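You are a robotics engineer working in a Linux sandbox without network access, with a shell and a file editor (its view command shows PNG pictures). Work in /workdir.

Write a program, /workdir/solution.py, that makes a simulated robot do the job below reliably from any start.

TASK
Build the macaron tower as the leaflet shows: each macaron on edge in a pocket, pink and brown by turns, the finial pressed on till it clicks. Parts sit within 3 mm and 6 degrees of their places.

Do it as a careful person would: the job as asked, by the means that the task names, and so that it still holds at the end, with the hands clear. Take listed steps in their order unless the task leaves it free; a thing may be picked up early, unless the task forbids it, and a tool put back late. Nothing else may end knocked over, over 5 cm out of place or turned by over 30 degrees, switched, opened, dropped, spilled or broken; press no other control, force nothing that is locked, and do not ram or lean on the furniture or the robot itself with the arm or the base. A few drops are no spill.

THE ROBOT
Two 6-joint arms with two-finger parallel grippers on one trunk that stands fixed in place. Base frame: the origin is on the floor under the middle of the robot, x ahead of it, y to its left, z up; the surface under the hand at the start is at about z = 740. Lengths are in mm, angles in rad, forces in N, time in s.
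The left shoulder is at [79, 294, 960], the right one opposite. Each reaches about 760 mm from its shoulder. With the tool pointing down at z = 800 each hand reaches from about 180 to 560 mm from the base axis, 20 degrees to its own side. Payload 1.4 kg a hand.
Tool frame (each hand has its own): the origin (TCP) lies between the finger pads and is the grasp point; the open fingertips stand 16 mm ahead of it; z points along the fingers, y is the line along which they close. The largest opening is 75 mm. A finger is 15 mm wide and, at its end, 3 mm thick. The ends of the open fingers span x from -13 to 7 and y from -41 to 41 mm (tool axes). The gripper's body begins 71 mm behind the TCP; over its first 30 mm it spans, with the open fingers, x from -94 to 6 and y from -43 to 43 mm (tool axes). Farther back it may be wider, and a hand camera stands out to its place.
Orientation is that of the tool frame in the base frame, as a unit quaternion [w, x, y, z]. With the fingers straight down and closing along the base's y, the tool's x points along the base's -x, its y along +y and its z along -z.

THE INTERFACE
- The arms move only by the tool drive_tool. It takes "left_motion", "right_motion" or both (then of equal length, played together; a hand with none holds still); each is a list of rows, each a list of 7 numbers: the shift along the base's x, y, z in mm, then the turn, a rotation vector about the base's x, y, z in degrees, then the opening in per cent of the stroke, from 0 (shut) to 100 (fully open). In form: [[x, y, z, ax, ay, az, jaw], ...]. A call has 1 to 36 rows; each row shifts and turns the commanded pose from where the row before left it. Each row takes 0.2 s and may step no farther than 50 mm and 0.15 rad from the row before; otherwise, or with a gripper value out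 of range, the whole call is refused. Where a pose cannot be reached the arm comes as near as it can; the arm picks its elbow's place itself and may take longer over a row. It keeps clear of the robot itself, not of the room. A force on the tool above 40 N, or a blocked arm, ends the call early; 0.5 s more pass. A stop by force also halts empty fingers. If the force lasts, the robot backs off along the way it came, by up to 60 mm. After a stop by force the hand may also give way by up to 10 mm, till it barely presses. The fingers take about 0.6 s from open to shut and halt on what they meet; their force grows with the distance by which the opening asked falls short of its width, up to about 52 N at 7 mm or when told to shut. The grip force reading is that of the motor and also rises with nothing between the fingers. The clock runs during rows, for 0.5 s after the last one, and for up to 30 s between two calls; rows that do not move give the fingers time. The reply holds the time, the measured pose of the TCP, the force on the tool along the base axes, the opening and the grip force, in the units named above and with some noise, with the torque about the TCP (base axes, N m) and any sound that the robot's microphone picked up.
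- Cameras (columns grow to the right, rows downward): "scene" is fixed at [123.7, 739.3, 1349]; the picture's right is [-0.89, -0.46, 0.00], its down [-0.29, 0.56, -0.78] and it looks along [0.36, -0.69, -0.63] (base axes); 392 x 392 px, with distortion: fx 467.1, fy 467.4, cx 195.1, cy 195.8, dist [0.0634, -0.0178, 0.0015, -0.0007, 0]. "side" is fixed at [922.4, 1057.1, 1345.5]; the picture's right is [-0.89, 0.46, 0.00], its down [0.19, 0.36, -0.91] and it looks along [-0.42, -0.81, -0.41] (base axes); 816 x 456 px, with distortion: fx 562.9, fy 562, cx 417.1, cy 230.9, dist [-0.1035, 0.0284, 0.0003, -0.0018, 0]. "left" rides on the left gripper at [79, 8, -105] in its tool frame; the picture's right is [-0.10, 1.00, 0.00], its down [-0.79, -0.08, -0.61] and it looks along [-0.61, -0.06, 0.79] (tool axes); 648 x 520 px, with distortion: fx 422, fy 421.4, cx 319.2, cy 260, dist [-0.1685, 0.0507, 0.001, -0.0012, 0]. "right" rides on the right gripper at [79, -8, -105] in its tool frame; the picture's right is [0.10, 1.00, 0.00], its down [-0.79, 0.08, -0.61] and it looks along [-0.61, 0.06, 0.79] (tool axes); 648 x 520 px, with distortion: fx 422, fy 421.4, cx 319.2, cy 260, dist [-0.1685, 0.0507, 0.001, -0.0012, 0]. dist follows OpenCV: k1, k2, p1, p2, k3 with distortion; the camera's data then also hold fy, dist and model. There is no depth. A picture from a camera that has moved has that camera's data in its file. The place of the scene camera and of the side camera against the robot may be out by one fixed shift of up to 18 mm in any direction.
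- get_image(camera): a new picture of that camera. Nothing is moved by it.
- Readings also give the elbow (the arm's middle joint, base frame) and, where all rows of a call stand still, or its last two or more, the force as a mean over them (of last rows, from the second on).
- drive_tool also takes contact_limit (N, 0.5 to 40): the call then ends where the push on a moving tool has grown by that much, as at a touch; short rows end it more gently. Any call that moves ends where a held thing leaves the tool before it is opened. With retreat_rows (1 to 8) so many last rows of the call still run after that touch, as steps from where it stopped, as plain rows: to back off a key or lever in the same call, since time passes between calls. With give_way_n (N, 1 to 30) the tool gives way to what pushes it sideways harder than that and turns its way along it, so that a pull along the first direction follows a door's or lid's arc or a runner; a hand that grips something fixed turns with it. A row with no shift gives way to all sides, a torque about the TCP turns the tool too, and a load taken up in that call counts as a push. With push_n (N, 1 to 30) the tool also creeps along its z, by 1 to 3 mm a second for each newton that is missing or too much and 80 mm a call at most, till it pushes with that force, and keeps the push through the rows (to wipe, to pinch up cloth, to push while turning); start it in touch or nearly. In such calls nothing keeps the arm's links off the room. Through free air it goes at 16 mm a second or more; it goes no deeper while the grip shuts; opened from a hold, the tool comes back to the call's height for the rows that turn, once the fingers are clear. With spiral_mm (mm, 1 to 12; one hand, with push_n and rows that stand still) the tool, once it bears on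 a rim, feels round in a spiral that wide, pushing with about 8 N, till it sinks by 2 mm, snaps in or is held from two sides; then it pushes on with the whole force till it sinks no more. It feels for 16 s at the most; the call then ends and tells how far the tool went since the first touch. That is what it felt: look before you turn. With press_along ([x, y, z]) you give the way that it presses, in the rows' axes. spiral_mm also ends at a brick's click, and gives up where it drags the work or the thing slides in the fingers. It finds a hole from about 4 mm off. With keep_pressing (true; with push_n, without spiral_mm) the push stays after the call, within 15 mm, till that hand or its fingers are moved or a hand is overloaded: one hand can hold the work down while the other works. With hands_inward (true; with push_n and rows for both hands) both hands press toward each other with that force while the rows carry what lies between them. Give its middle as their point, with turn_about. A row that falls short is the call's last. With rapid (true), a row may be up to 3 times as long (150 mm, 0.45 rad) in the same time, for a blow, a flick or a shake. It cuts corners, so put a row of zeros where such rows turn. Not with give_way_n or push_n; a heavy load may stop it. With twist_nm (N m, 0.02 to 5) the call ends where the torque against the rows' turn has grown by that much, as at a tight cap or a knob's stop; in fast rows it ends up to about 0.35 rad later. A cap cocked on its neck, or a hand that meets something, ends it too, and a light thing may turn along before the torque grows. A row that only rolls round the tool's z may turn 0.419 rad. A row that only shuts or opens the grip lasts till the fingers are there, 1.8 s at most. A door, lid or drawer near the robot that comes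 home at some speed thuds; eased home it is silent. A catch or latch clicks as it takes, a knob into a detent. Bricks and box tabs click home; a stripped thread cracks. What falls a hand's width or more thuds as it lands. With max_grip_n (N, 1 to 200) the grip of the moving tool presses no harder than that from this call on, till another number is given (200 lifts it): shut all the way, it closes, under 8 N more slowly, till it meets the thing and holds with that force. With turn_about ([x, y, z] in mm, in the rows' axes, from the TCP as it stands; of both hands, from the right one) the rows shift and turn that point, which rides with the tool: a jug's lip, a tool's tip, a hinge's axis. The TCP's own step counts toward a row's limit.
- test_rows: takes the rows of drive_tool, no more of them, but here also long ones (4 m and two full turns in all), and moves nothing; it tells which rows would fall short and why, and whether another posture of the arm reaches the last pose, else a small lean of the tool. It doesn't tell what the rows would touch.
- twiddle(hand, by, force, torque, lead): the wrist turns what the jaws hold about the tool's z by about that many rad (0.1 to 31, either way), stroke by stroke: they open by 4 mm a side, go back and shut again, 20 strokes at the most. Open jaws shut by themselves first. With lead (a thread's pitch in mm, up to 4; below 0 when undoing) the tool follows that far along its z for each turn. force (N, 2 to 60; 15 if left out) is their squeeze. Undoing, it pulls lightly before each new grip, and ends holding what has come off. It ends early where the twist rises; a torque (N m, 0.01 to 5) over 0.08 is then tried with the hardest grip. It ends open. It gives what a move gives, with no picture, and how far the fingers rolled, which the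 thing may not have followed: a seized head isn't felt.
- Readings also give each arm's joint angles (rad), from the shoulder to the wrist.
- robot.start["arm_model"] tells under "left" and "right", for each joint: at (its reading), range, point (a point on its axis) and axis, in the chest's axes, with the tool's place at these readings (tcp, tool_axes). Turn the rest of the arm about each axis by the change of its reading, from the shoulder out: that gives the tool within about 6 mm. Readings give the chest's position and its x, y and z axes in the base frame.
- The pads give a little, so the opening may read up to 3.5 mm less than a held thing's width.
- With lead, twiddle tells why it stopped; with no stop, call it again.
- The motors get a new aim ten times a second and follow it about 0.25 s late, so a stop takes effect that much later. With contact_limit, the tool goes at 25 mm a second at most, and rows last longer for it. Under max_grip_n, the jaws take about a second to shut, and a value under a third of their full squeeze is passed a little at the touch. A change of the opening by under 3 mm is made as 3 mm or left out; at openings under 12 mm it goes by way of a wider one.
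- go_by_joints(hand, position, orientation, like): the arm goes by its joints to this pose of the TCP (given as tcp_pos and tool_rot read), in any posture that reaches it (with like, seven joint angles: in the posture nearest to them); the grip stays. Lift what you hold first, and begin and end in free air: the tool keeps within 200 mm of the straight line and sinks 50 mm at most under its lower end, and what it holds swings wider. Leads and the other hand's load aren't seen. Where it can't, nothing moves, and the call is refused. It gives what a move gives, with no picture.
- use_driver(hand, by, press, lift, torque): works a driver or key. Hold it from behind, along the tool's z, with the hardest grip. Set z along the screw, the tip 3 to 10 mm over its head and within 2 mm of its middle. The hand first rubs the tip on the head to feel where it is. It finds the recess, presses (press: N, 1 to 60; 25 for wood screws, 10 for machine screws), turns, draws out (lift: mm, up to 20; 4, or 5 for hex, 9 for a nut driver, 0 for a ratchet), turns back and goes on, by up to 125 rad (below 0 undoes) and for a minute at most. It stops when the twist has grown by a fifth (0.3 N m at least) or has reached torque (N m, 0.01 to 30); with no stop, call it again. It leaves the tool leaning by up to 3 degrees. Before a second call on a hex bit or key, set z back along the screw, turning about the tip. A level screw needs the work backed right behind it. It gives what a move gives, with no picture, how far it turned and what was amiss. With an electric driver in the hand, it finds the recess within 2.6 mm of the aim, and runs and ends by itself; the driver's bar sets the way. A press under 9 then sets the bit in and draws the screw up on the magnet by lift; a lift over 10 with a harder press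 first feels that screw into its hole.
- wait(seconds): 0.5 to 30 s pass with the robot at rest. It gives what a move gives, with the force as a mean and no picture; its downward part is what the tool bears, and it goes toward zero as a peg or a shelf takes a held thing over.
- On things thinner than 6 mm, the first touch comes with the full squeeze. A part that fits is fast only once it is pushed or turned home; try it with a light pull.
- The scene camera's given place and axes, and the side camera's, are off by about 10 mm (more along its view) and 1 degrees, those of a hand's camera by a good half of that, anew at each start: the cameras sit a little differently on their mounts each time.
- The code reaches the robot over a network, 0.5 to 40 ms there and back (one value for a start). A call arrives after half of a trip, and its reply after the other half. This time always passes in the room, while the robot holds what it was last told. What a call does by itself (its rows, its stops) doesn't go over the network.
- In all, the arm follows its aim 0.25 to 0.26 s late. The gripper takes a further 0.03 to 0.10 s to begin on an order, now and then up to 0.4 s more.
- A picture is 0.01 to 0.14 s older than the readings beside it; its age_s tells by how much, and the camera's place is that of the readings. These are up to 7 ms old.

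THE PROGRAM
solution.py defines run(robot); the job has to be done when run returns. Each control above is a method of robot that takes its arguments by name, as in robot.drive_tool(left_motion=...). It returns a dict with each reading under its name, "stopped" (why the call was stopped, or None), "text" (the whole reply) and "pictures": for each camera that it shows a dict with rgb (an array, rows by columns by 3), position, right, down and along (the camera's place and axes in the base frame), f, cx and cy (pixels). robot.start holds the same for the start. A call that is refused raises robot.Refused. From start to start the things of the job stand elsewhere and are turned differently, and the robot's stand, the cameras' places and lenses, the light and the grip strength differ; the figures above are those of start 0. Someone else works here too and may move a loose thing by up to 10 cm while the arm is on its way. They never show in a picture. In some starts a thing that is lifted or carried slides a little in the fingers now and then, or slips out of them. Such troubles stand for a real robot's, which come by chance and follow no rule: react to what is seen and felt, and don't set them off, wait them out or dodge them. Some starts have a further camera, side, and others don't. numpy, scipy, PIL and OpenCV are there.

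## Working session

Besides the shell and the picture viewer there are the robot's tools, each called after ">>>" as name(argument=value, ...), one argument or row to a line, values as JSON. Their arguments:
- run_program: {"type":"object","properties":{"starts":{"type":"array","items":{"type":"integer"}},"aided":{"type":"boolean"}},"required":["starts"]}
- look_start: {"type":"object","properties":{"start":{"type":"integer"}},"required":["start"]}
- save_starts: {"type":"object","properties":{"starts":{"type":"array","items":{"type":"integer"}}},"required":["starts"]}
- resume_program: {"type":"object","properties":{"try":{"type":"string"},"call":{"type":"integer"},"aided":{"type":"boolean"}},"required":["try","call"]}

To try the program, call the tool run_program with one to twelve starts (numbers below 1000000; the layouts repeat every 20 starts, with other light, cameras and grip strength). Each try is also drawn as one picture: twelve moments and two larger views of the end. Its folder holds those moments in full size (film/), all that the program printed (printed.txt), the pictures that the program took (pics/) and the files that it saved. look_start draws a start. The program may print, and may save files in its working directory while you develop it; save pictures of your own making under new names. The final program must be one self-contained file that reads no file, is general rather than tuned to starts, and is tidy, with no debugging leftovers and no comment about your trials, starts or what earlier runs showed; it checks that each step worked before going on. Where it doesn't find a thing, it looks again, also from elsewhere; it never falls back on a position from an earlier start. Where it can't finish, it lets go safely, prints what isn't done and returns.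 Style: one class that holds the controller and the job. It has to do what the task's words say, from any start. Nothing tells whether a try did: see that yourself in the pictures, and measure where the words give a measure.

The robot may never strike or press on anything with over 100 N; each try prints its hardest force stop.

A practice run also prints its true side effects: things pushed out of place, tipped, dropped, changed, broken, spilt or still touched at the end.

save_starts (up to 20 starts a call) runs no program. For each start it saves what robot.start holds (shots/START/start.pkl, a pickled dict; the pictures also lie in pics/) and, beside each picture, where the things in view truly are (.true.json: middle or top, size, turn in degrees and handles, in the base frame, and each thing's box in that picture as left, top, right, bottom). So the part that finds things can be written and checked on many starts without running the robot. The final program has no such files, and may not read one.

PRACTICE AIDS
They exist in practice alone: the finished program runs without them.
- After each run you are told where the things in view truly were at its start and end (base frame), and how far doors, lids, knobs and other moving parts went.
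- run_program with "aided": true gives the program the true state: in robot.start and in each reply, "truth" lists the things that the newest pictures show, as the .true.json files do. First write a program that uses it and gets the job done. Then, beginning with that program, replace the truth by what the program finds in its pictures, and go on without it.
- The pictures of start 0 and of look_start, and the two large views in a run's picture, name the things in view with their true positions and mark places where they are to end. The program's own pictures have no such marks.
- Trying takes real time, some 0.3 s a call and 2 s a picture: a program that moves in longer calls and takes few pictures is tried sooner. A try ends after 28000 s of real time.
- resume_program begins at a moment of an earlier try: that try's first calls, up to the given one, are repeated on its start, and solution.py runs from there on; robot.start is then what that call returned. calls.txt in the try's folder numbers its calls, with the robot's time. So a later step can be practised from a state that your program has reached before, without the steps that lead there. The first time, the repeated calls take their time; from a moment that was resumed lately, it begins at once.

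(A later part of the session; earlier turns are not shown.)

View /workdir/v/m_scene.jpg

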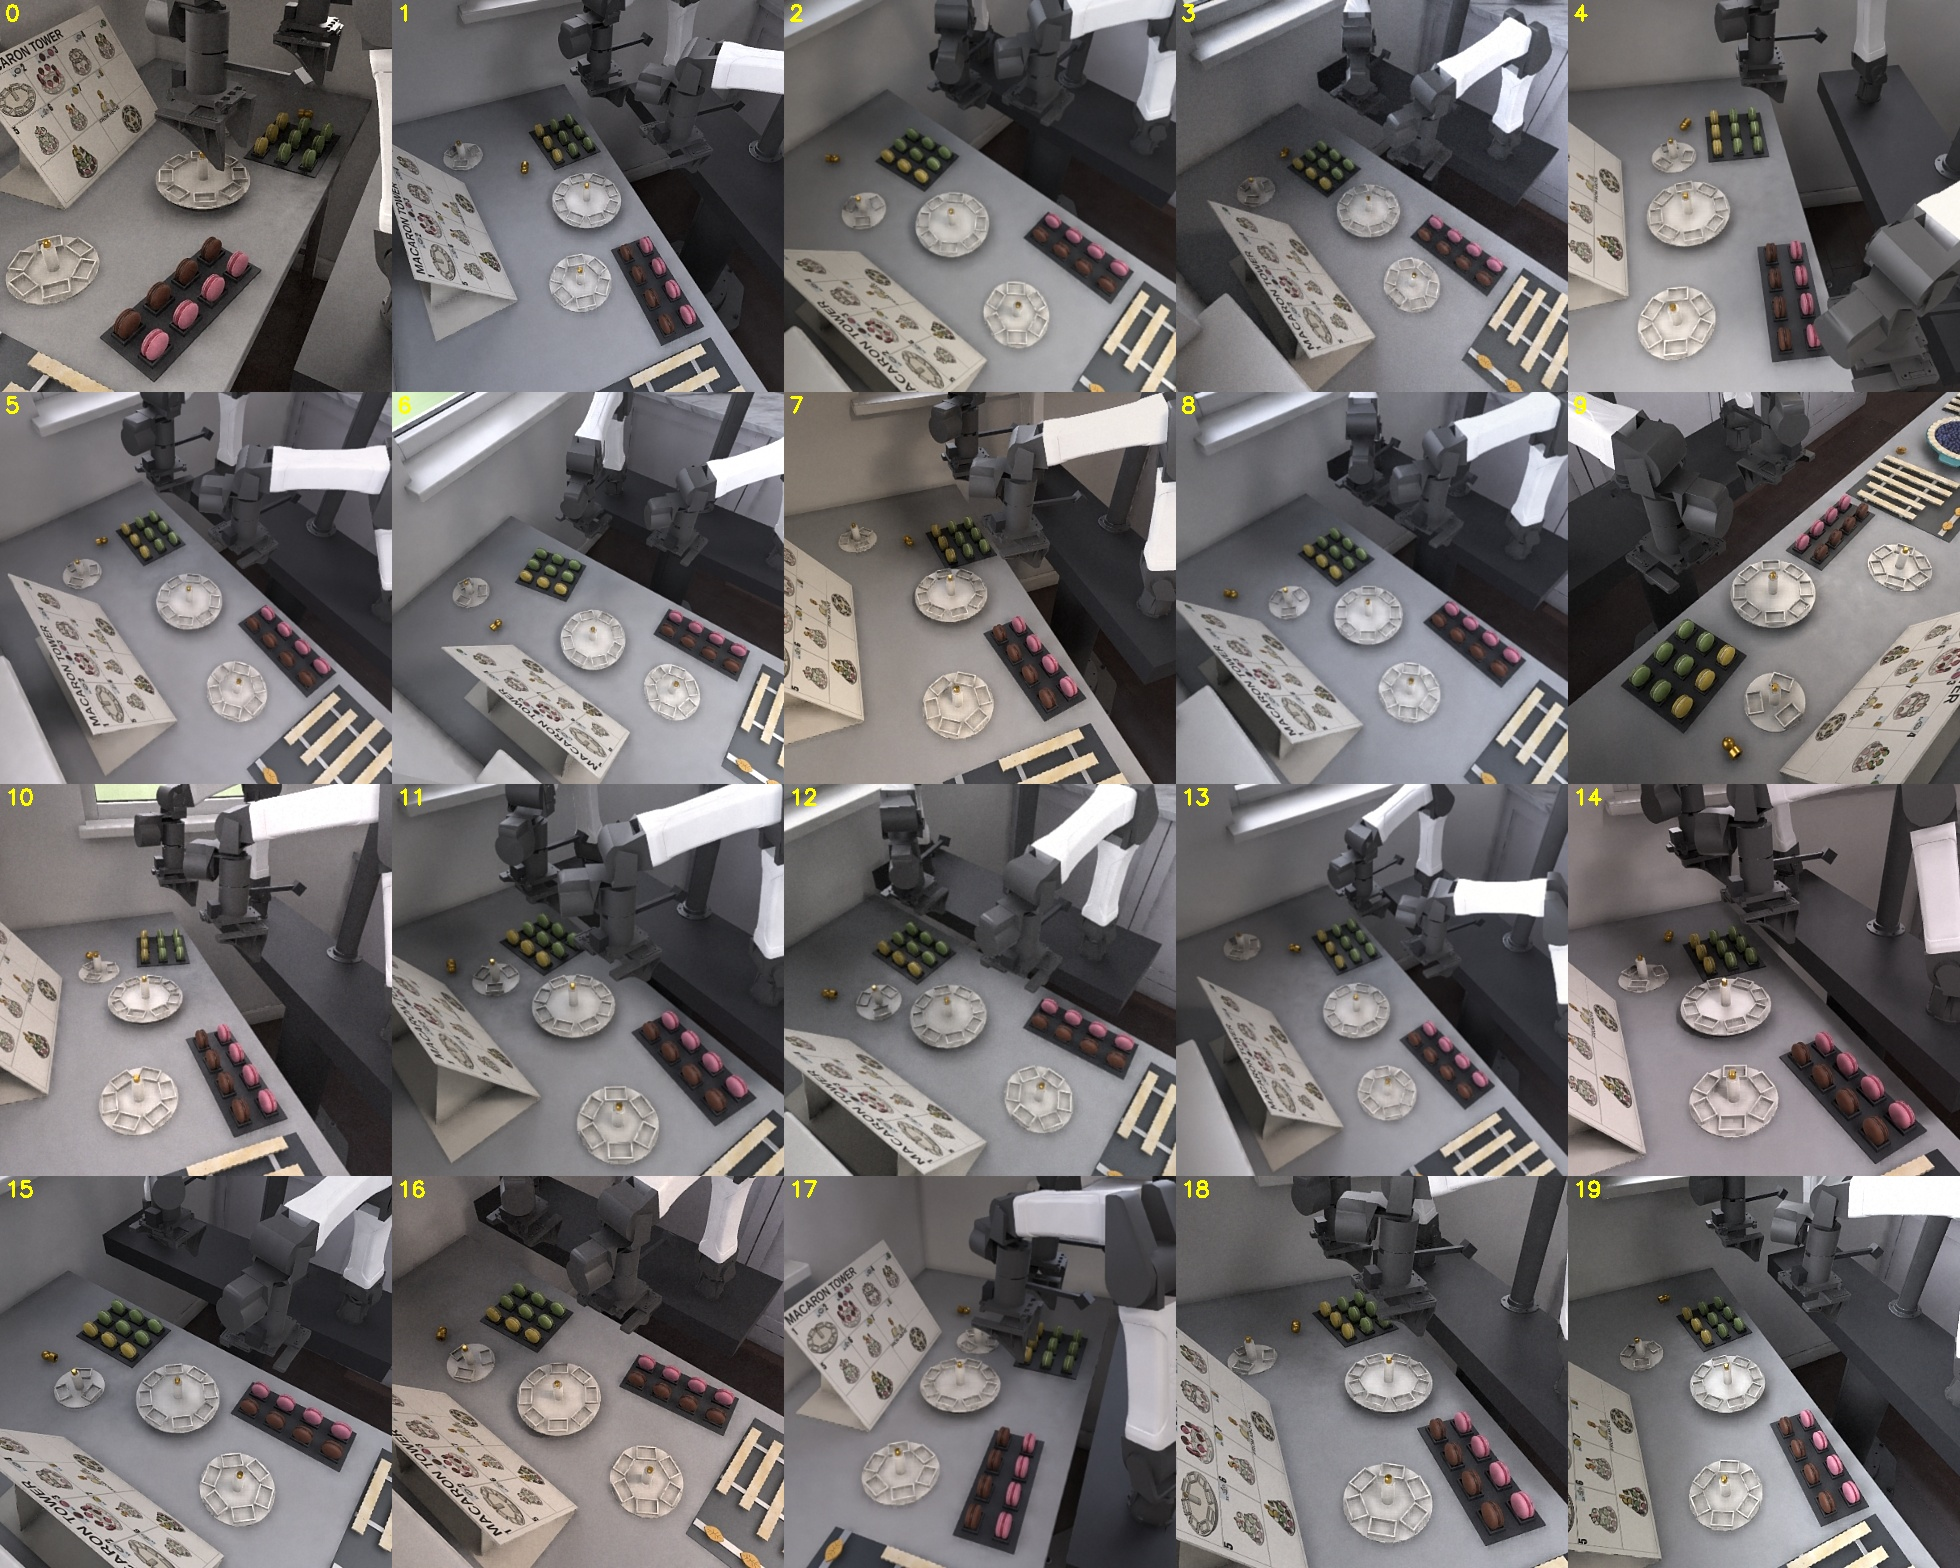

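View /workdir/v/m_left.jpg

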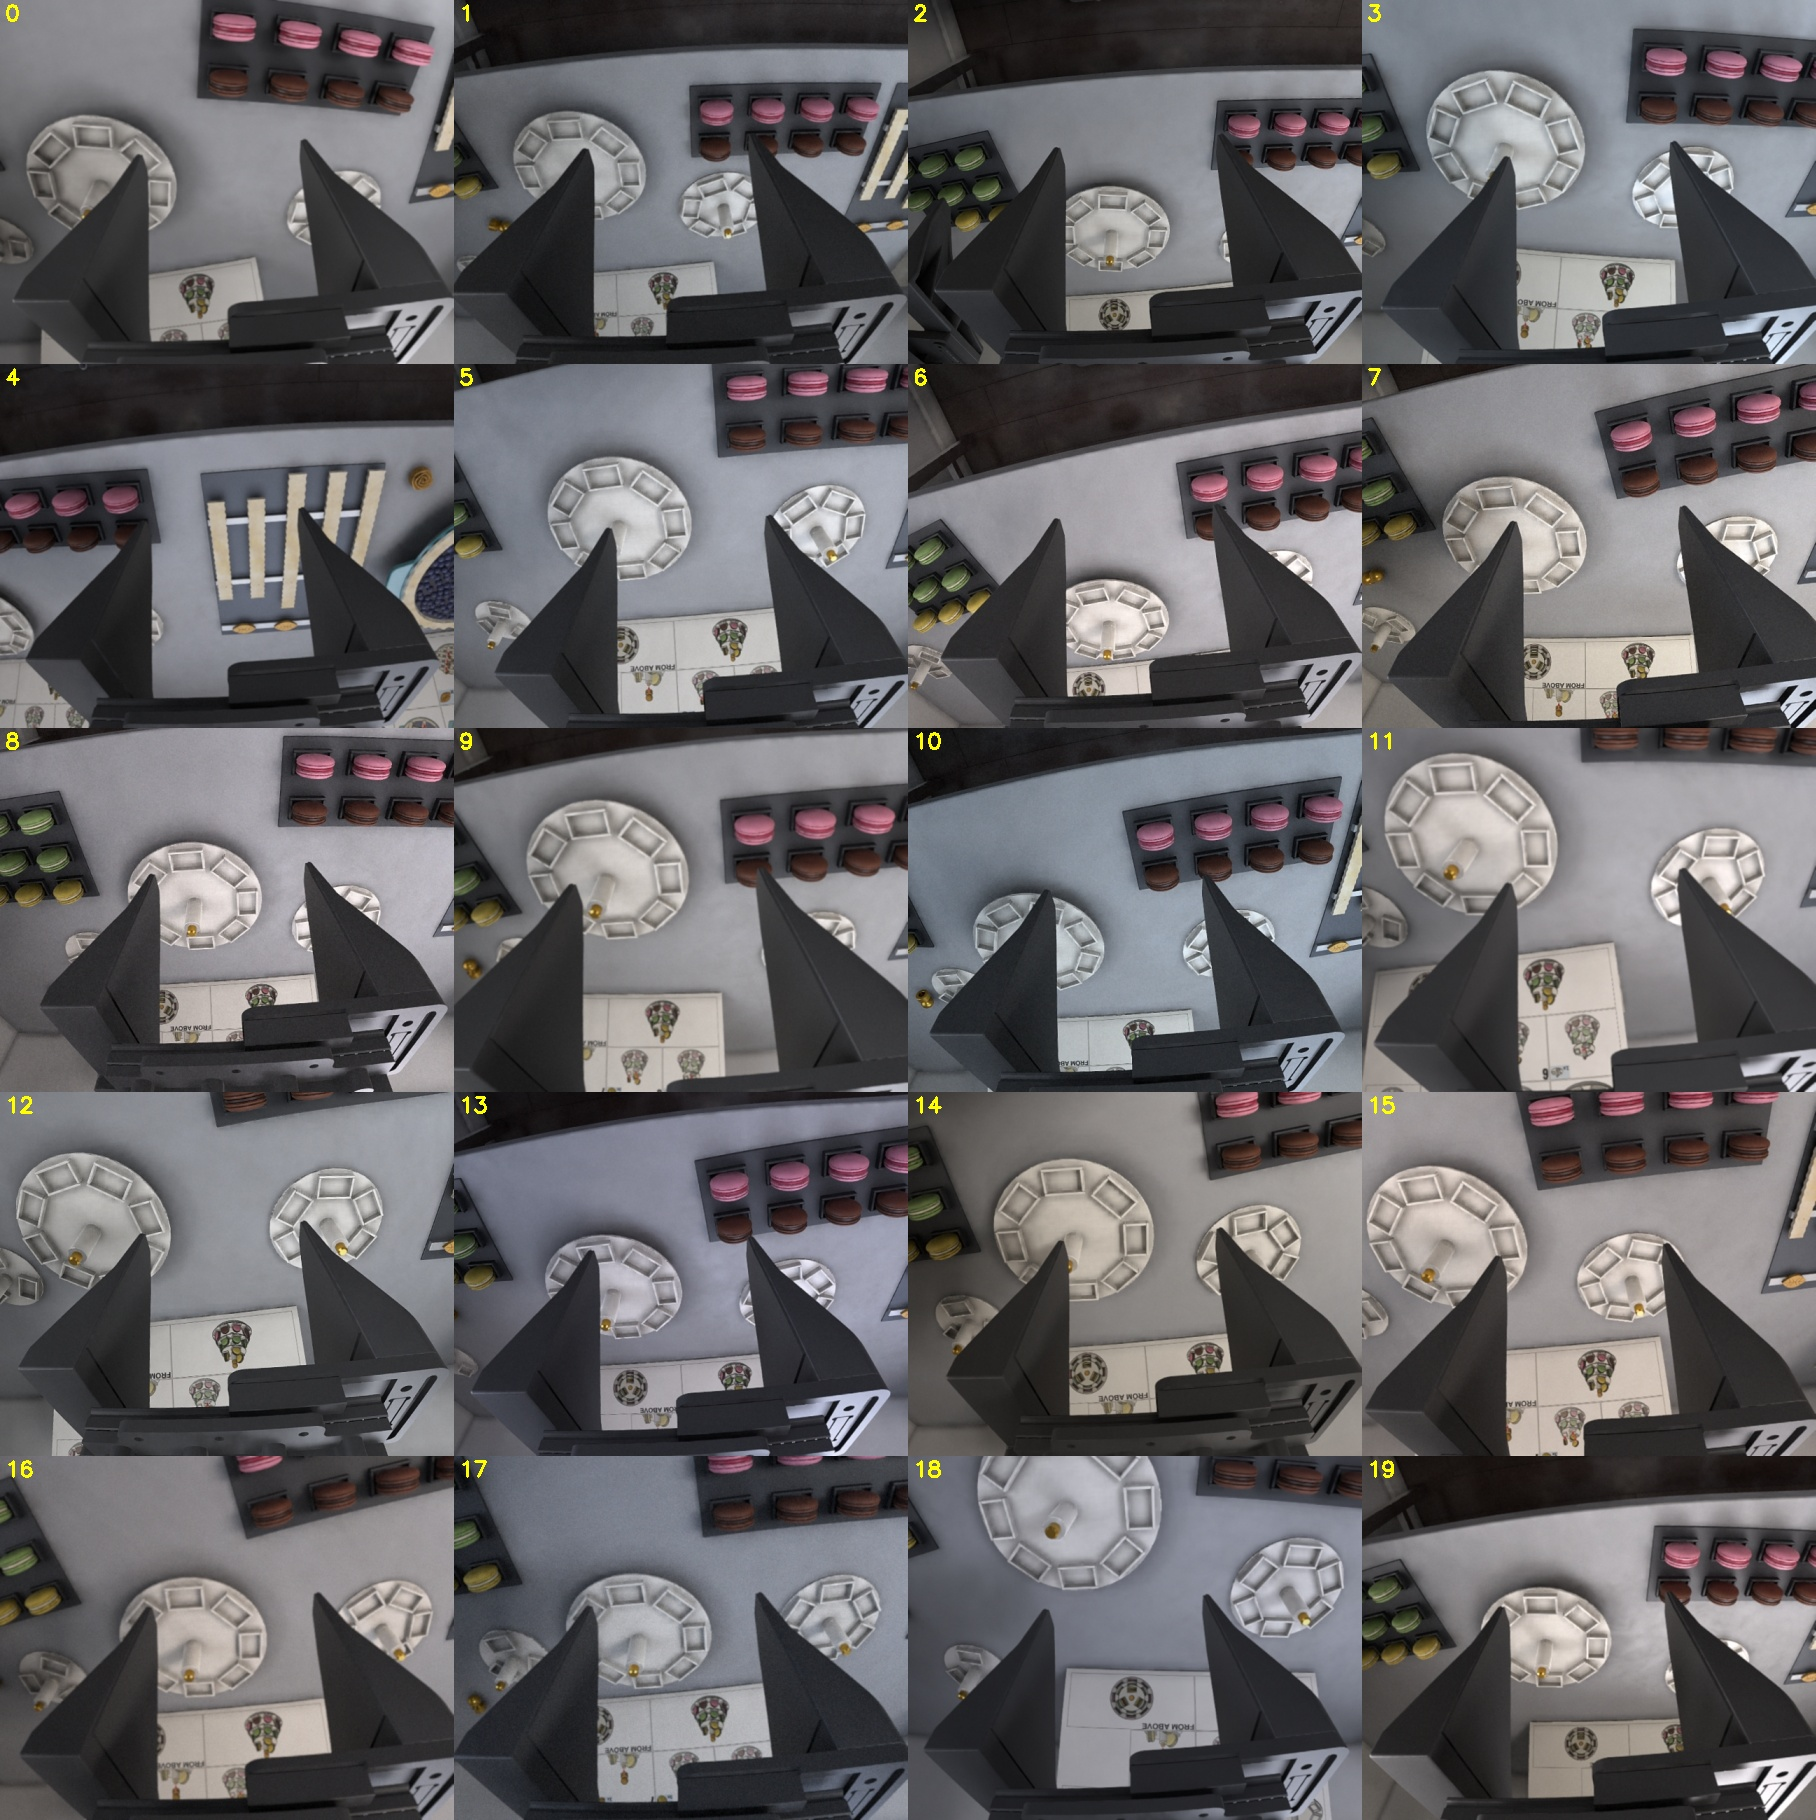

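View /workdir/v/m_right.jpg

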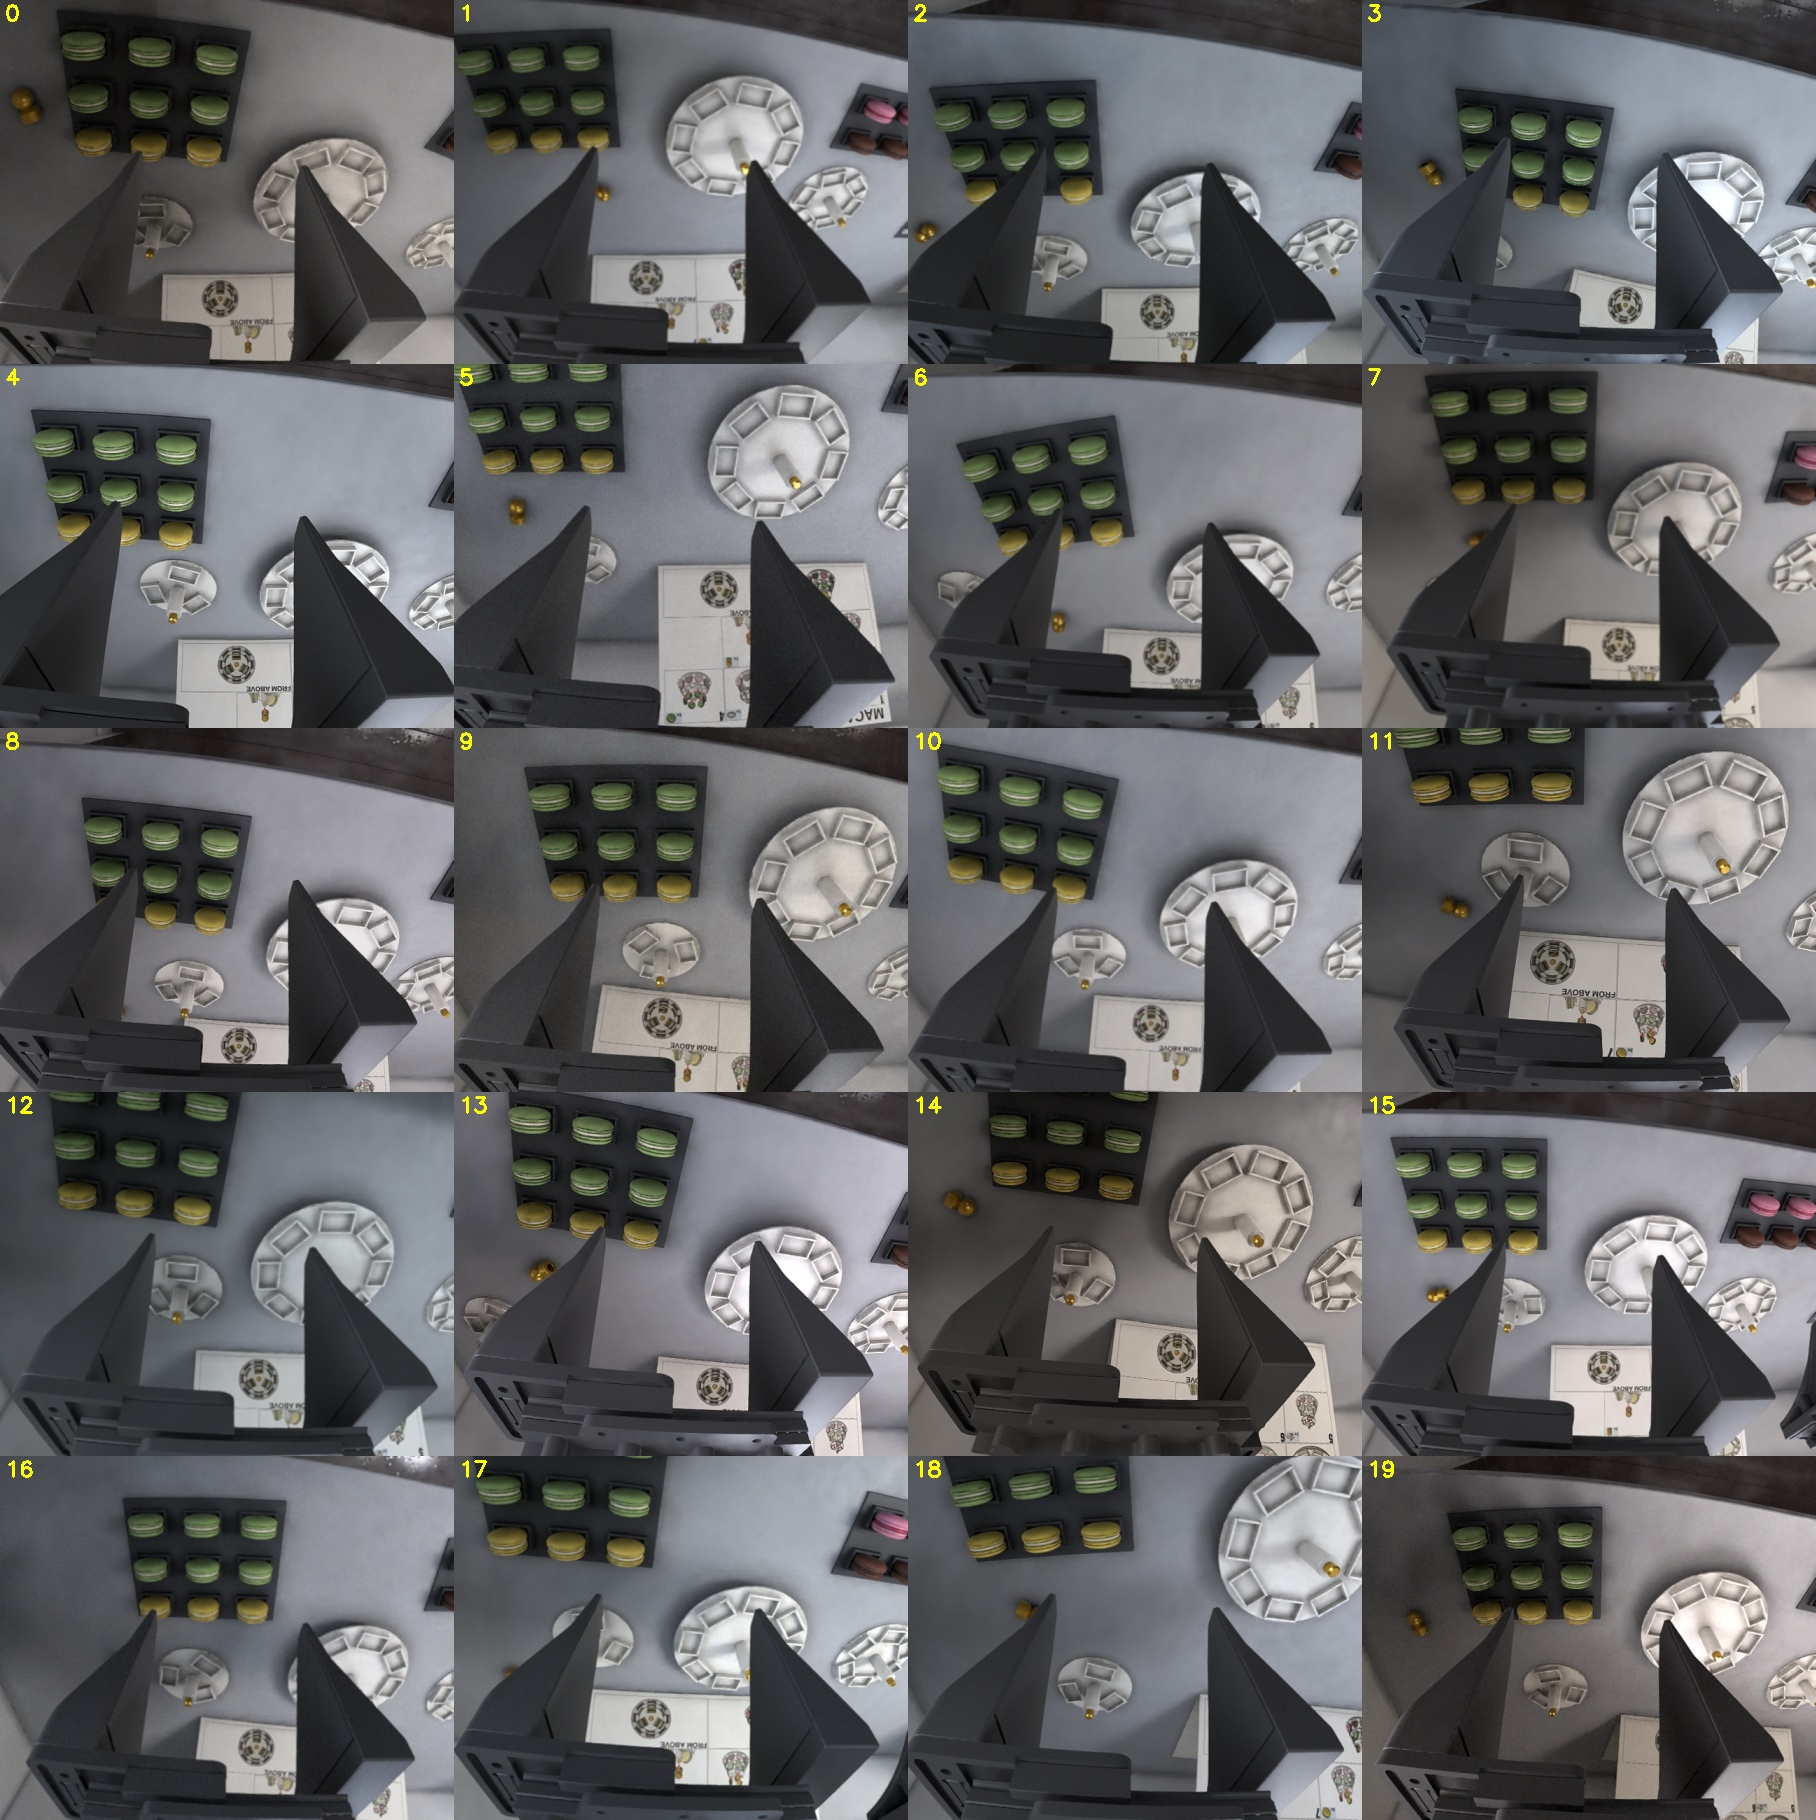

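```bash
cd /workdir; cat > lib0.py <<'E'
import numpy as np, cv2, pickle, time
from scipy.spatial.transform import Rotation as Rot
def q2R(q): return Rot.from_quat([q[1],q[2],q[3],q[0]]).as_matrix()
def R2q(R):
    q=Rot.from_matrix(R).as_quat(); return [float(q[3]),float(q[0]),float(q[1]),float(q[2])]
def rv(v): return Rot.from_rotvec(np.radians(v)).as_matrix()
DOWN=np.diag([-1.,1,-1])
def down(yaw=0,pitch=0): return rv([0,0,yaw])@rv([0,-pitch,0])@DOWN
class X:
    def __init__(s,robot):
        s.r=robot; s.st=robot.start; s.jaw={'left':100,'right':100}; s.log=[]
    def pose(s,h): return np.array(s.st[h+'_tcp_pos']),q2R(s.st[h+'_tool_rot'])
    def drive(s,h,rows,**k):
        s.st=s.r.drive_tool(**{h+'_motion':[[float(x) for x in r] for r in rows]},**k)
        if s.st['stopped']: print('STOP',s.st['stopped'])
        return s.st
    def go(s,h,p,R=None,jaw=None,step=40,**k):
        p0,R0=s.pose(h)
        if R is None: R=R0
        if jaw is not None: s.jaw[h]=jaw
        d=np.array(p)-p0; w=Rot.from_matrix(R@R0.T).as_rotvec()
        n=int(max(1,np.ceil(np.linalg.norm(d)/step),np.ceil(np.linalg.norm(w)/0.14)))
        s.drive(h,[[*(d/n),*np.degrees(w/n),s.jaw[h]]]*n,**k)
        p1,R1=s.pose(h)
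        print(h,'go',np.round(p,1),'err',np.round(p1-p,1),np.round(np.degrees(Rot.from_matrix(R1@R.T).as_rotvec()),2),'F',s.st[h+'_wrist_force'],'t',s.st['clock'],list(s.st.get('pictures',{})))
    def pic(s,c,name):
        r=s.r.get_image(camera=c)
        p=r['pictures'][c]
        s.log.append((name,c,r))
        cv2.imwrite(name+'.png',p['rgb'][:,:,::-1])
        return r
    def save(s): pickle.dump(s.log,open('log.pkl','wb'))
E
cat > e1.py <<'E'
def run(robot):
    x=X(robot)
    x.go('right',[300,-300,1000],down())
    x.go('left',[420,100,1050],down(0,30))
    print(x.st['text'])
    r=x.pic('left','a0'); print(r['text']); print(r.keys())
    x.go('left',[520,100,1000],down(0,50))
    x.pic('left','a1')
    x.go('left',[540,0,950],down(0,50))
    x.pic('left','a2')
    x.go('left',[560,50,950],down(0,20),jaw=0)
    x.pic('left','a3')
    x.go('left',[520,40,900],down(0,0),jaw=100)
    x.pic('left','a4')
    x.go('left',[450,40,880],down(0,0))
    x.pic('left','a5')
    x.go('left',[350,300,850],down(0,0))
    x.pic('left','a6')
    x.go('left',[350,300,1000],down(0,0))
    x.go('right',[360,-350,880],down())
    x.pic('right','b0')
    x.go('right',[360,-350,820],down())
    x.pic('right','b1')
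    x.go('right',[360,-350,880],down())
    x.go('right',[540,-190,880],down())
    x.pic('right','b2')
    x.save()
E
cat lib0.py e1.py > solution.py
```

```text
(no output)
```

>>> run_program(
  starts=[0],
  aided=true,
)

```text
start 0: the program ran to its end; ended at 18 s after 23 calls; force stops 0; side effects: none; picture: runs/003_start0/film.png
truly, at the start (base frame, mm): large tier middle [477.0, 40.0, 785.0], turned -105.0 degrees; pink macaron middle [314.0, 231.0, 765.0], turned -102.0 degrees; brown macaron middle [369.0, 219.0, 765.0], turned -102.0 degrees; pink macaron middle [328.0, 295.0, 765.0], turned -102.0 degrees; brown macaron middle [383.0, 283.0, 765.0], turned -102.0 degrees; pink macaron middle [342.0, 360.0, 765.0], turned -102.0 degrees; brown macaron middle [397.0, 348.0, 765.0], turned -102.0 degrees; pink macaron middle [356.0, 424.0, 765.0], turned -102.0 degrees; brown macaron middle [410.0, 413.0, 765.0], turned -102.0 degrees; medium tier middle [599.0, 363.0, 774.0], turned 167.0 degrees; green macaron middle [356.0, -264.0, 765.0], turned -91.0 degrees; green macaron middle [358.0, -198.0, 765.0], turned -91.0 degrees; green macaron middle [360.0, -132.0, 765.0], turned -91.0 degrees; green macaron middle [300.0, -263.0, 765.0], turned -91.0 degrees; green macaron middle [302.0, -197.0, 765.0], turned -91.0 degrees; green macaron middle [304.0, -131.0, 765.0], turned -91.0 degrees
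truly, at the end (base frame, mm): large tier middle [477.0, 40.0, 785.0], turned -105.0 degrees; pink macaron middle [314.0, 231.0, 765.0], turned -102.0 degrees; brown macaron middle [369.0, 219.0, 765.0], turned -102.0 degrees; pink macaron middle [328.0, 295.0, 765.0], turned -102.0 degrees; brown macaron middle [383.0, 283.0, 765.0], turned -102.0 degrees; pink macaron middle [342.0, 360.0, 765.0], turned -102.0 degrees; brown macaron middle [397.0, 348.0, 765.0], turned -102.0 degrees; pink macaron middle [356.0, 424.0, 765.0], turned -102.0 degrees; brown macaron middle [410.0, 413.0, 765.0], turned -102.0 degrees; medium tier middle [599.0, 363.0, 774.0], turned 167.0 degrees; green macaron middle [356.0, -264.0, 765.0], turned -91.0 degrees; green macaron middle [358.0, -198.0, 765.0], turned -91.0 degrees; green macaron middle [360.0, -132.0, 765.0], turned -91.0 degrees; green macaron middle [300.0, -263.0, 765.0], turned -91.0 degrees; green macaron middle [302.0, -197.0, 765.0], turned -91.0 degrees; green macaron middle [304.0, -131.0, 765.0], turned -91.0 degrees
right go [ 300 -300 1000] err [ 2.1  1.3 -2.4] [-0.11 -0.23 -1.38] F [-0.5, 0.3, -2.7] t 1.6 []
left go [ 420  100 1050] err [-2.4 -0.8  0.2] [-0.07  0.82 -0.61] F [-2.1, 1.8, -1.3] t 3.1 []
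clock: 3.1
left_tcp_pos: [417.6, 99.2, 1050.2]
left_tool_rot: [0.252, 0.005, 0.968, -0.002]
left_wrist_force: [-2.1, 1.8, -1.3]
left_torque: [0.01, 0.12, -0.11]
left_width: 75.0
left_grasp_force: 0.0
left_joint angles: [0.565, 0.307, 0.0, 1.215, 1.176, 1.829, 0.496]
left_elbow: [143.9, 247.0, 1212.0]
right_tcp_pos: [301.0, -300.2, 998.2]
right_tool_rot: [0.0, 0.004, 1.0, -0.001]
right_wrist_force: [1.8, -0.1, -1.5]
right_torque: [-0.04, -0.04, -0.03]
right_width: 75.0
right_grasp_force: 0.0
right_joint angles: [-0.002, 0.049, 0.0, 1.702, 1.389, 1.573, 0.007]
right_elbow: [93.0, -300.0, 1223.9]
left joints allow a turn about the tool's z of: [2.618, -1.571]
chest position: [-0.1, -0.1, 960.1]
chest axes: [[1.0, 0.0, 0.0], [0.0, 1.0, 0.0], [0.0, 0.0, 1.0]]
taken
dict_keys(['stopped', 'text', 'taken', 'truth', 'pictures'])
left go [ 520  100 1000] err [-9.1  2.7 -4.7] [0.12 2.35 0.56] F [-1.2, -0.9, 2.1] t 4.3 []
left go [540   0 950] err [ 9.3 -3.5  3.8] [-0.08 -2.46 -1.18] F [-5.4, 5.0, -1.3] t 5.5 []
left go [560  50 950] err [  5.1 -17.7   8. ] [ -0.23 -14.55   0.66] F [-5.9, 4.8, -0.4] t 6.9 []
left go [520  40 900] err [35.9 -4.2 44.5] [  1.16 -31.21   0.23] F [0.8, -0.9, -2.2] t 8.2 []
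left go [450  40 880] err [20.6 -9.6 -1. ] [-2.18 -5.16  0.  ] F [6.6, -4.0, -2.5] t 9.6 []
left go [350 300 850] err [-19.4   4.7   7.3] [1.15 5.04 1.83] F [5.3, 0.8, -0.6] t 11.8 []
left go [ 350  300 1000] err [ 7.9  2.9 -3.2] [ 0.8  -1.6  -0.46] F [-0.7, -0.3, -2.0] t 13.2 []
right go [ 360 -350  880] err [-6.3 -2.4  5. ] [-0.11  0.92 -0.46] F [-0.5, 1.2, 1.0] t 14.6 []
right go [ 360 -350  820] err [1.5 0.2 0. ] [0.   0.46 0.57] F [0.2, -0.2, 1.8] t 15.6 []
right go [ 360 -350  880] err [ 8.8  0.2 -7.7] [-0.34 -2.18  0.57] F [-0.6, -0.2, -3.1] t 16.6 []
right go [ 540 -190  880] err [-26.7 -18.3  -0.1] [0.34 0.34 0.23] F [9.2, 1.5, -0.7] t 18.4 []
```

```bash
cd /workdir; ls runs/003_start0 runs/003_start0/*/; cat runs/003_start0/calls.txt | cut -c1-200; cat > m.py <<'E'
import sys,cv2,numpy as np
out=sys.argv[1];cols=int(sys.argv[2]);sc=float(sys.argv[3])
ims=[]
for f in sys.argv[4:]:
    im=cv2.imread(f); im=cv2.resize(im,None,fx=sc,fy=sc,interpolation=cv2.INTER_AREA if sc<1 else cv2.INTER_CUBIC)
    cv2.putText(im,f.split('/')[-1][:-4],(3,14),0,0.5,(0,255,255),1); ims.append(im)
h=max(i.shape[0] for i in ims);w=max(i.shape[1] for i in ims)
rows=(len(ims)+cols-1)//cols
M=np.zeros((rows*h,cols*w,3),np.uint8)
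for k,i in enumerate(ims): M[k//cols*h:k//cols*h+i.shape[0],k%cols*w:k%cols*w+i.shape[1]]=i
cv2.imwrite(out,M)
E
d=runs/003_start0; python3 m.py v/a.jpg 3 0.9 $(find $d -name 'a?.png' | sort) $(find $d -name 'b[12].png'|sort)
```

```text
runs/003_start0:
a0.png
a1.png
a2.png
a3.png
a4.png
a5.png
a6.png
b0.png
b1.png
b2.png
calls.txt
film
film.png
log.pkl
pics
printed.txt
solution.py

runs/003_start0/film/:
00_0s.png
01_0s.png
02_6s.png
03_6s.png
04_6s.png
05_12s.png
06_12s.png
07_18s.png
08_18s.png
09_18s.png
10_18s.png
11_18s.png

runs/003_start0/pics/:
000_left.json
000_left.png
000_right.json
000_right.png
000_scene.json
000_scene.png
000_side.json
000_side.png
003_left.json
003_left.png
005_left.json
005_left.png
008_left.json
008_left.png
010_left.json
010_left.png
012_left.json
012_left.png
014_left.json
014_left.png
017_left.json
017_left.png
020_right.json
020_right.png
022_right.json
022_right.png
026_right.json
026_right.png
1 1.6 s drive_tool
2 3.1 s drive_tool
3 3.1 s get_image
4 4.3 s drive_tool
5 4.3 s get_image
6 5.5 s drive_tool
7 5.5 s get_image
8 6.9 s drive_tool
9 7.0 s get_image
10 8.2 s drive_tool
11 8.3 s get_image
12 9.6 s drive_tool
13 9.7 s get_image
14 11.8 s drive_tool
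15 11.8 s get_image
16 13.2 s drive_tool
17 14.6 s drive_tool
18 14.6 s get_image
19 15.6 s drive_tool
20 15.6 s get_image
21 16.6 s drive_tool
22 18.4 s drive_tool
23 18.4 s get_image
```

View /workdir/v/a.jpg

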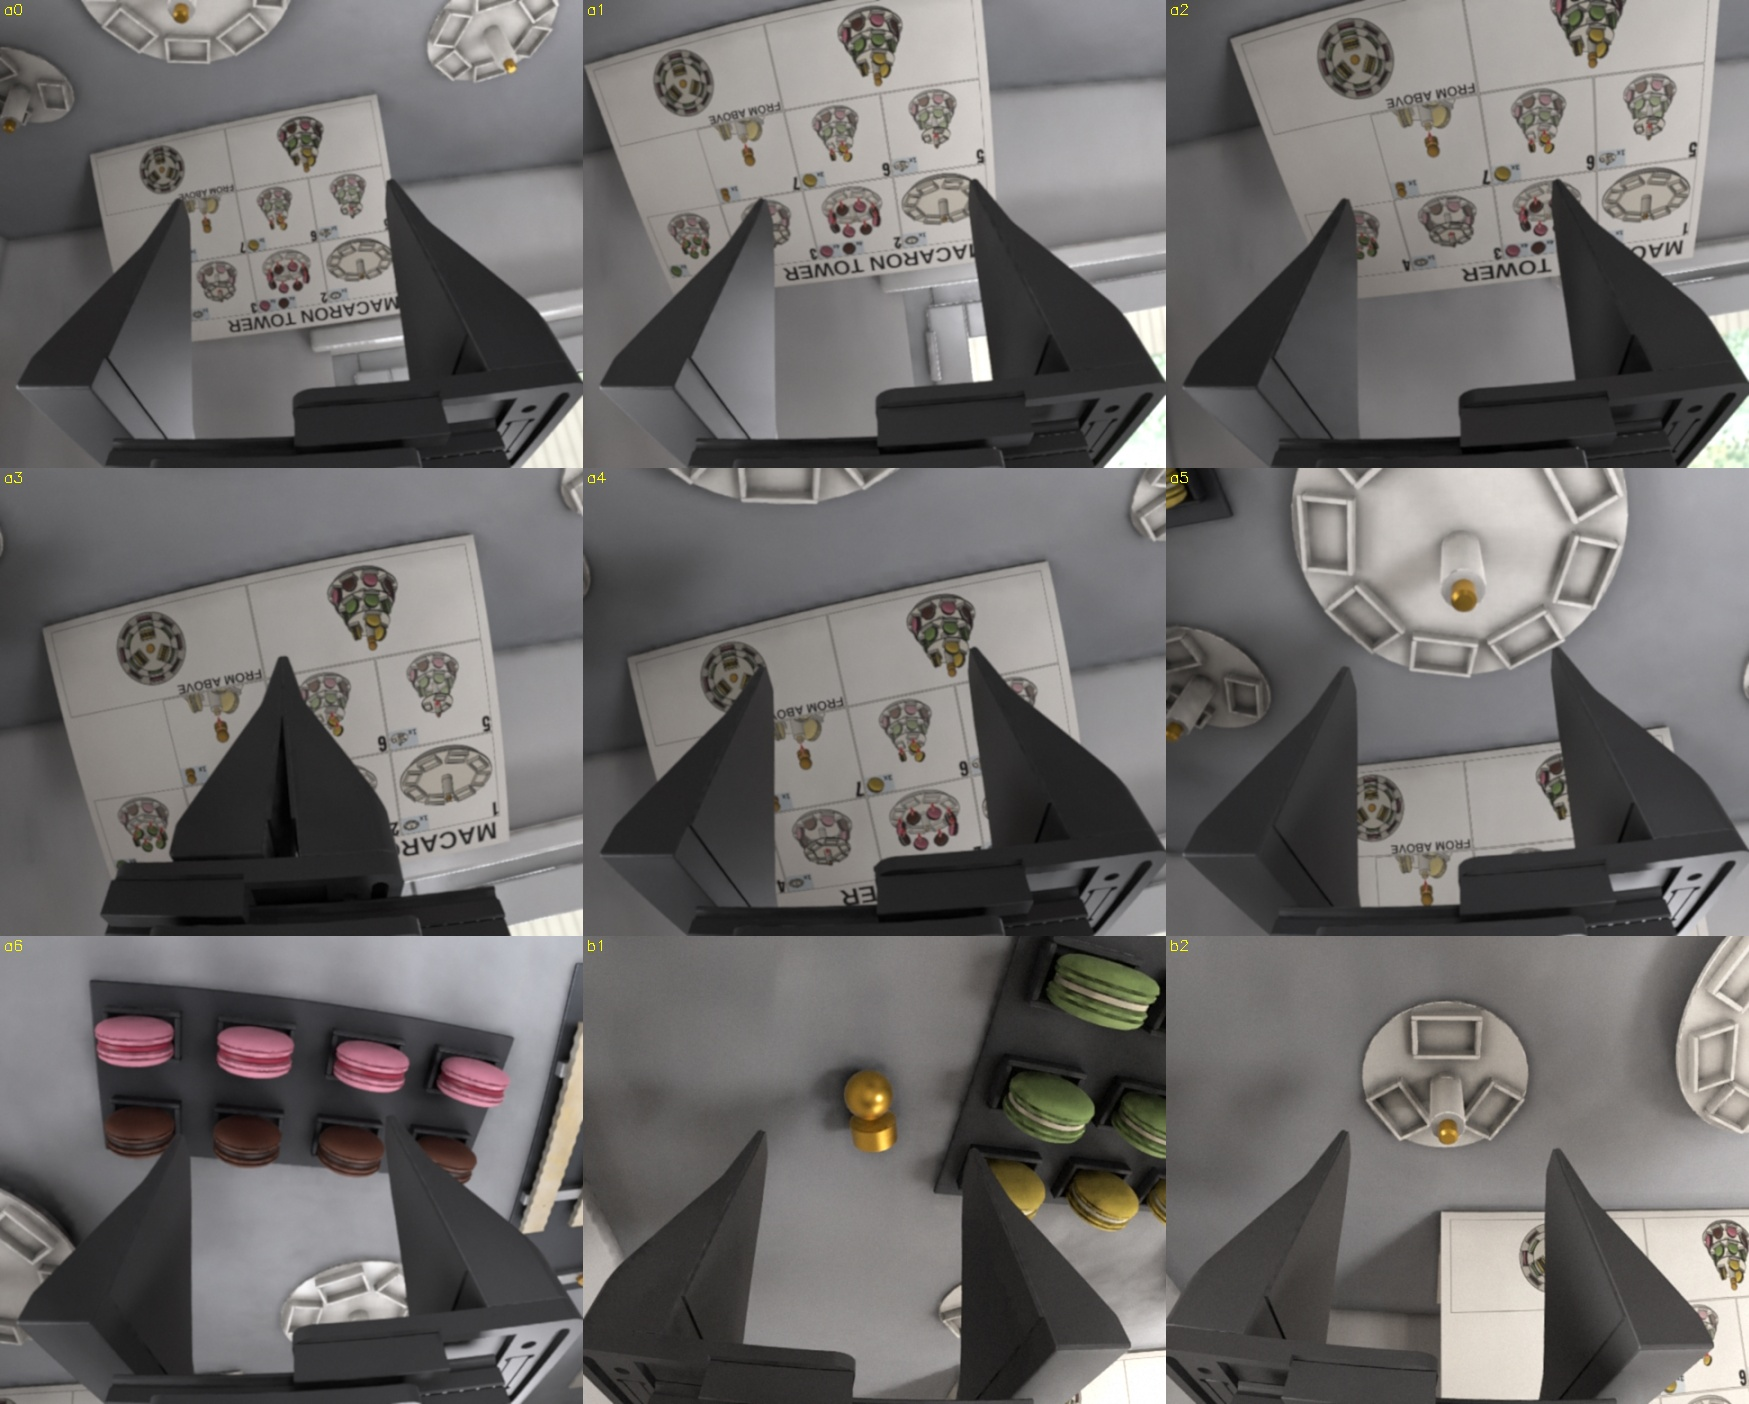

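```bash
cd /workdir; cat > kin.py <<'E'
import numpy as np, pickle
from scipy.spatial.transform import Rotation as Rot
from lib0 import *
class Arm:
    def __init__(s,start,h):
        m=start['arm_model'][h]; idx=[0,1,3,4,5,6]
        s.at=np.array(m['at'])[idx]; s.rng=np.array(m['range'])[idx]; s.pt=np.array(m['point'])[idx]+np.array(start['chest position']); s.ax=np.array(m['axis'])[idx]
        s.ax/=np.linalg.norm(s.ax,axis=1)[:,None]
        s.p=np.array(m['tcp'])+np.array(start['chest position']); s.R=np.array(m['tool_axes']).T
        u,_,v=np.linalg.svd(s.R); s.R=u@v
    def fk(s,q,jac=False):
        R=np.eye(3);t=np.zeros(3);A=[];P=[]
        for i in range(6):
            A.append(R@s.ax[i]);P.append(R@s.pt[i]+t)
            Ri=Rot.from_rotvec(s.ax[i]*(q[i]-s.at[i])).as_matrix()
            t=R@(s.pt[i]-Ri@s.pt[i])+t; R=R@Ri
        p=R@s.p+t;Rt=R@s.R
        if jac:
            A=np.array(A);P=np.array(P)
            return p,Rt,np.vstack([np.cross(A,p-P).T,A.T]),P
        return p,Rt
    def ik(s,p,R,q=None,lim=True):
        q=s.at.copy() if q is None else np.array(q)
        for i in range(60):
            p1,R1,J,_=s.fk(q,True)
            e=np.r_[p-p1,200*Rot.from_matrix(R@R1.T).as_rotvec()]; J[3:]*=200
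            if np.linalg.norm(e)<0.01: break
            d=np.linalg.solve(J.T@J+np.eye(6)*25,J.T@e); d*=min(1,0.4/np.abs(d).max())
            q=q+d
            if lim: q=np.clip(q,s.rng[:,0],s.rng[:,1])
        return q,np.linalg.norm(e)
if __name__=='__main__':
    np.set_printoptions(precision=2,suppress=True,linewidth=200)
    st=pickle.load(open('shots/0/start.pkl','rb'))
    for h in ('left','right'):
        a=Arm(st,h)
        print(a.rng)
        p,R,J,P=a.fk(np.array([0,0,1.5708,0,1.5708,0]),True); print(p,R,P,J[3:].T)
    a=Arm(st,'left')
    for pitch in (0,10,20,30,45):
      print('pitch',pitch)
      for z in (760,800,850,900,950,1000,1050):
        ok=[r for r in range(100,760,10) if a.ik(np.array([60+r,300,z]),down(0,pitch),[0,0.5,1.5,0.5,1.57,0])[1]<0.5]
        print(z,ok[0],ok[-1],a.ik(np.array([60+ok[-1],300,z]),down(0,pitch),[0,0.5,1.5,0.5,1.57,0])[0])
E
python3 kin.py
python3 - <<'E'
import cv2
a=cv2.imread('runs/003_start0/a2.png')[0:330,60:630][::-1,::-1]
cv2.imwrite('v/a.jpg',cv2.resize(a,None,fx=2.8,fy=2.8,interpolation=cv2.INTER_LANCZOS4))
E
```

```text
[[-2.58  3.02]
 [-1.54  2.06]
 [ 0.03  3.05]
 [-1.54  1.54]
 [ 0.03  3.11]
 [-2.06  2.06]]
[ 565.18  299.92 1240.07] [[-0.  0.  1.]
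 [-0.  1. -0.]
 [-1. -0. -0.]] [[  59.9   299.9   919.2 ]
 [  79.92  299.88  960.1 ]
 [  79.92  299.83 1224.05]
 [ 324.89  299.89 1284.07]
 [ 398.87  299.84 1323.58]
 [ 434.19  299.94 1284.12]] [[ 0.  0. -1.]
 [-0.  1.  0.]
 [-0.  1. -0.]
 [-0.  1. -0.]
 [ 0.  0.  1.]
 [-1. -0.  0.]]
[[-2.58  3.02]
 [-1.54  2.06]
 [ 0.03  3.05]
 [-1.54  1.54]
 [ 0.03  3.11]
 [-2.06  2.06]]
[ 565.21 -300.13 1240.01] [[-0.  0.  1.]
 [-0.  1. -0.]
 [-1. -0. -0.]] [[  59.9  -300.1   919.2 ]
 [  79.96 -300.07  960.1 ]
 [  79.86 -300.07 1224.06]
 [ 324.92 -300.04 1284.06]
 [ 398.84 -300.04 1323.5 ]
 [ 434.22 -300.11 1284.06]] [[ 0.  0.  1.]
 [-0.  1.  0.]
 [-0.  1.  0.]
 [-0.  1.  0.]
 [-0. -0. -1.]
 [ 1. -0. -0.]]
pitch 0
760 100 490 [-0.    1.45  0.33  1.36  1.57 -0.  ]
800 100 480 [-0.    1.27  0.54  1.33  1.57 -0.  ]
850 100 470 [-0.    1.17  0.53  1.44  1.57 -0.  ]
900 100 450 [-0.    1.02  0.62  1.5   1.57 -0.  ]
950 100 410 [-0.    0.78  0.86  1.5   1.57 -0.  ]
1000 100 350 [-0.    0.5   1.12  1.52  1.57 -0.  ]Traceback (most recent call last):
  File "/workdir/kin.py", line 44, in <module>
    print(z,ok[0],ok[-1],a.ik(np.array([60+ok[-1],300,z]),down(0,pitch),[0,0.5,1.5,0.5,1.57,0])[0])
            ~~^^^
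IndexError: list index out of range
```

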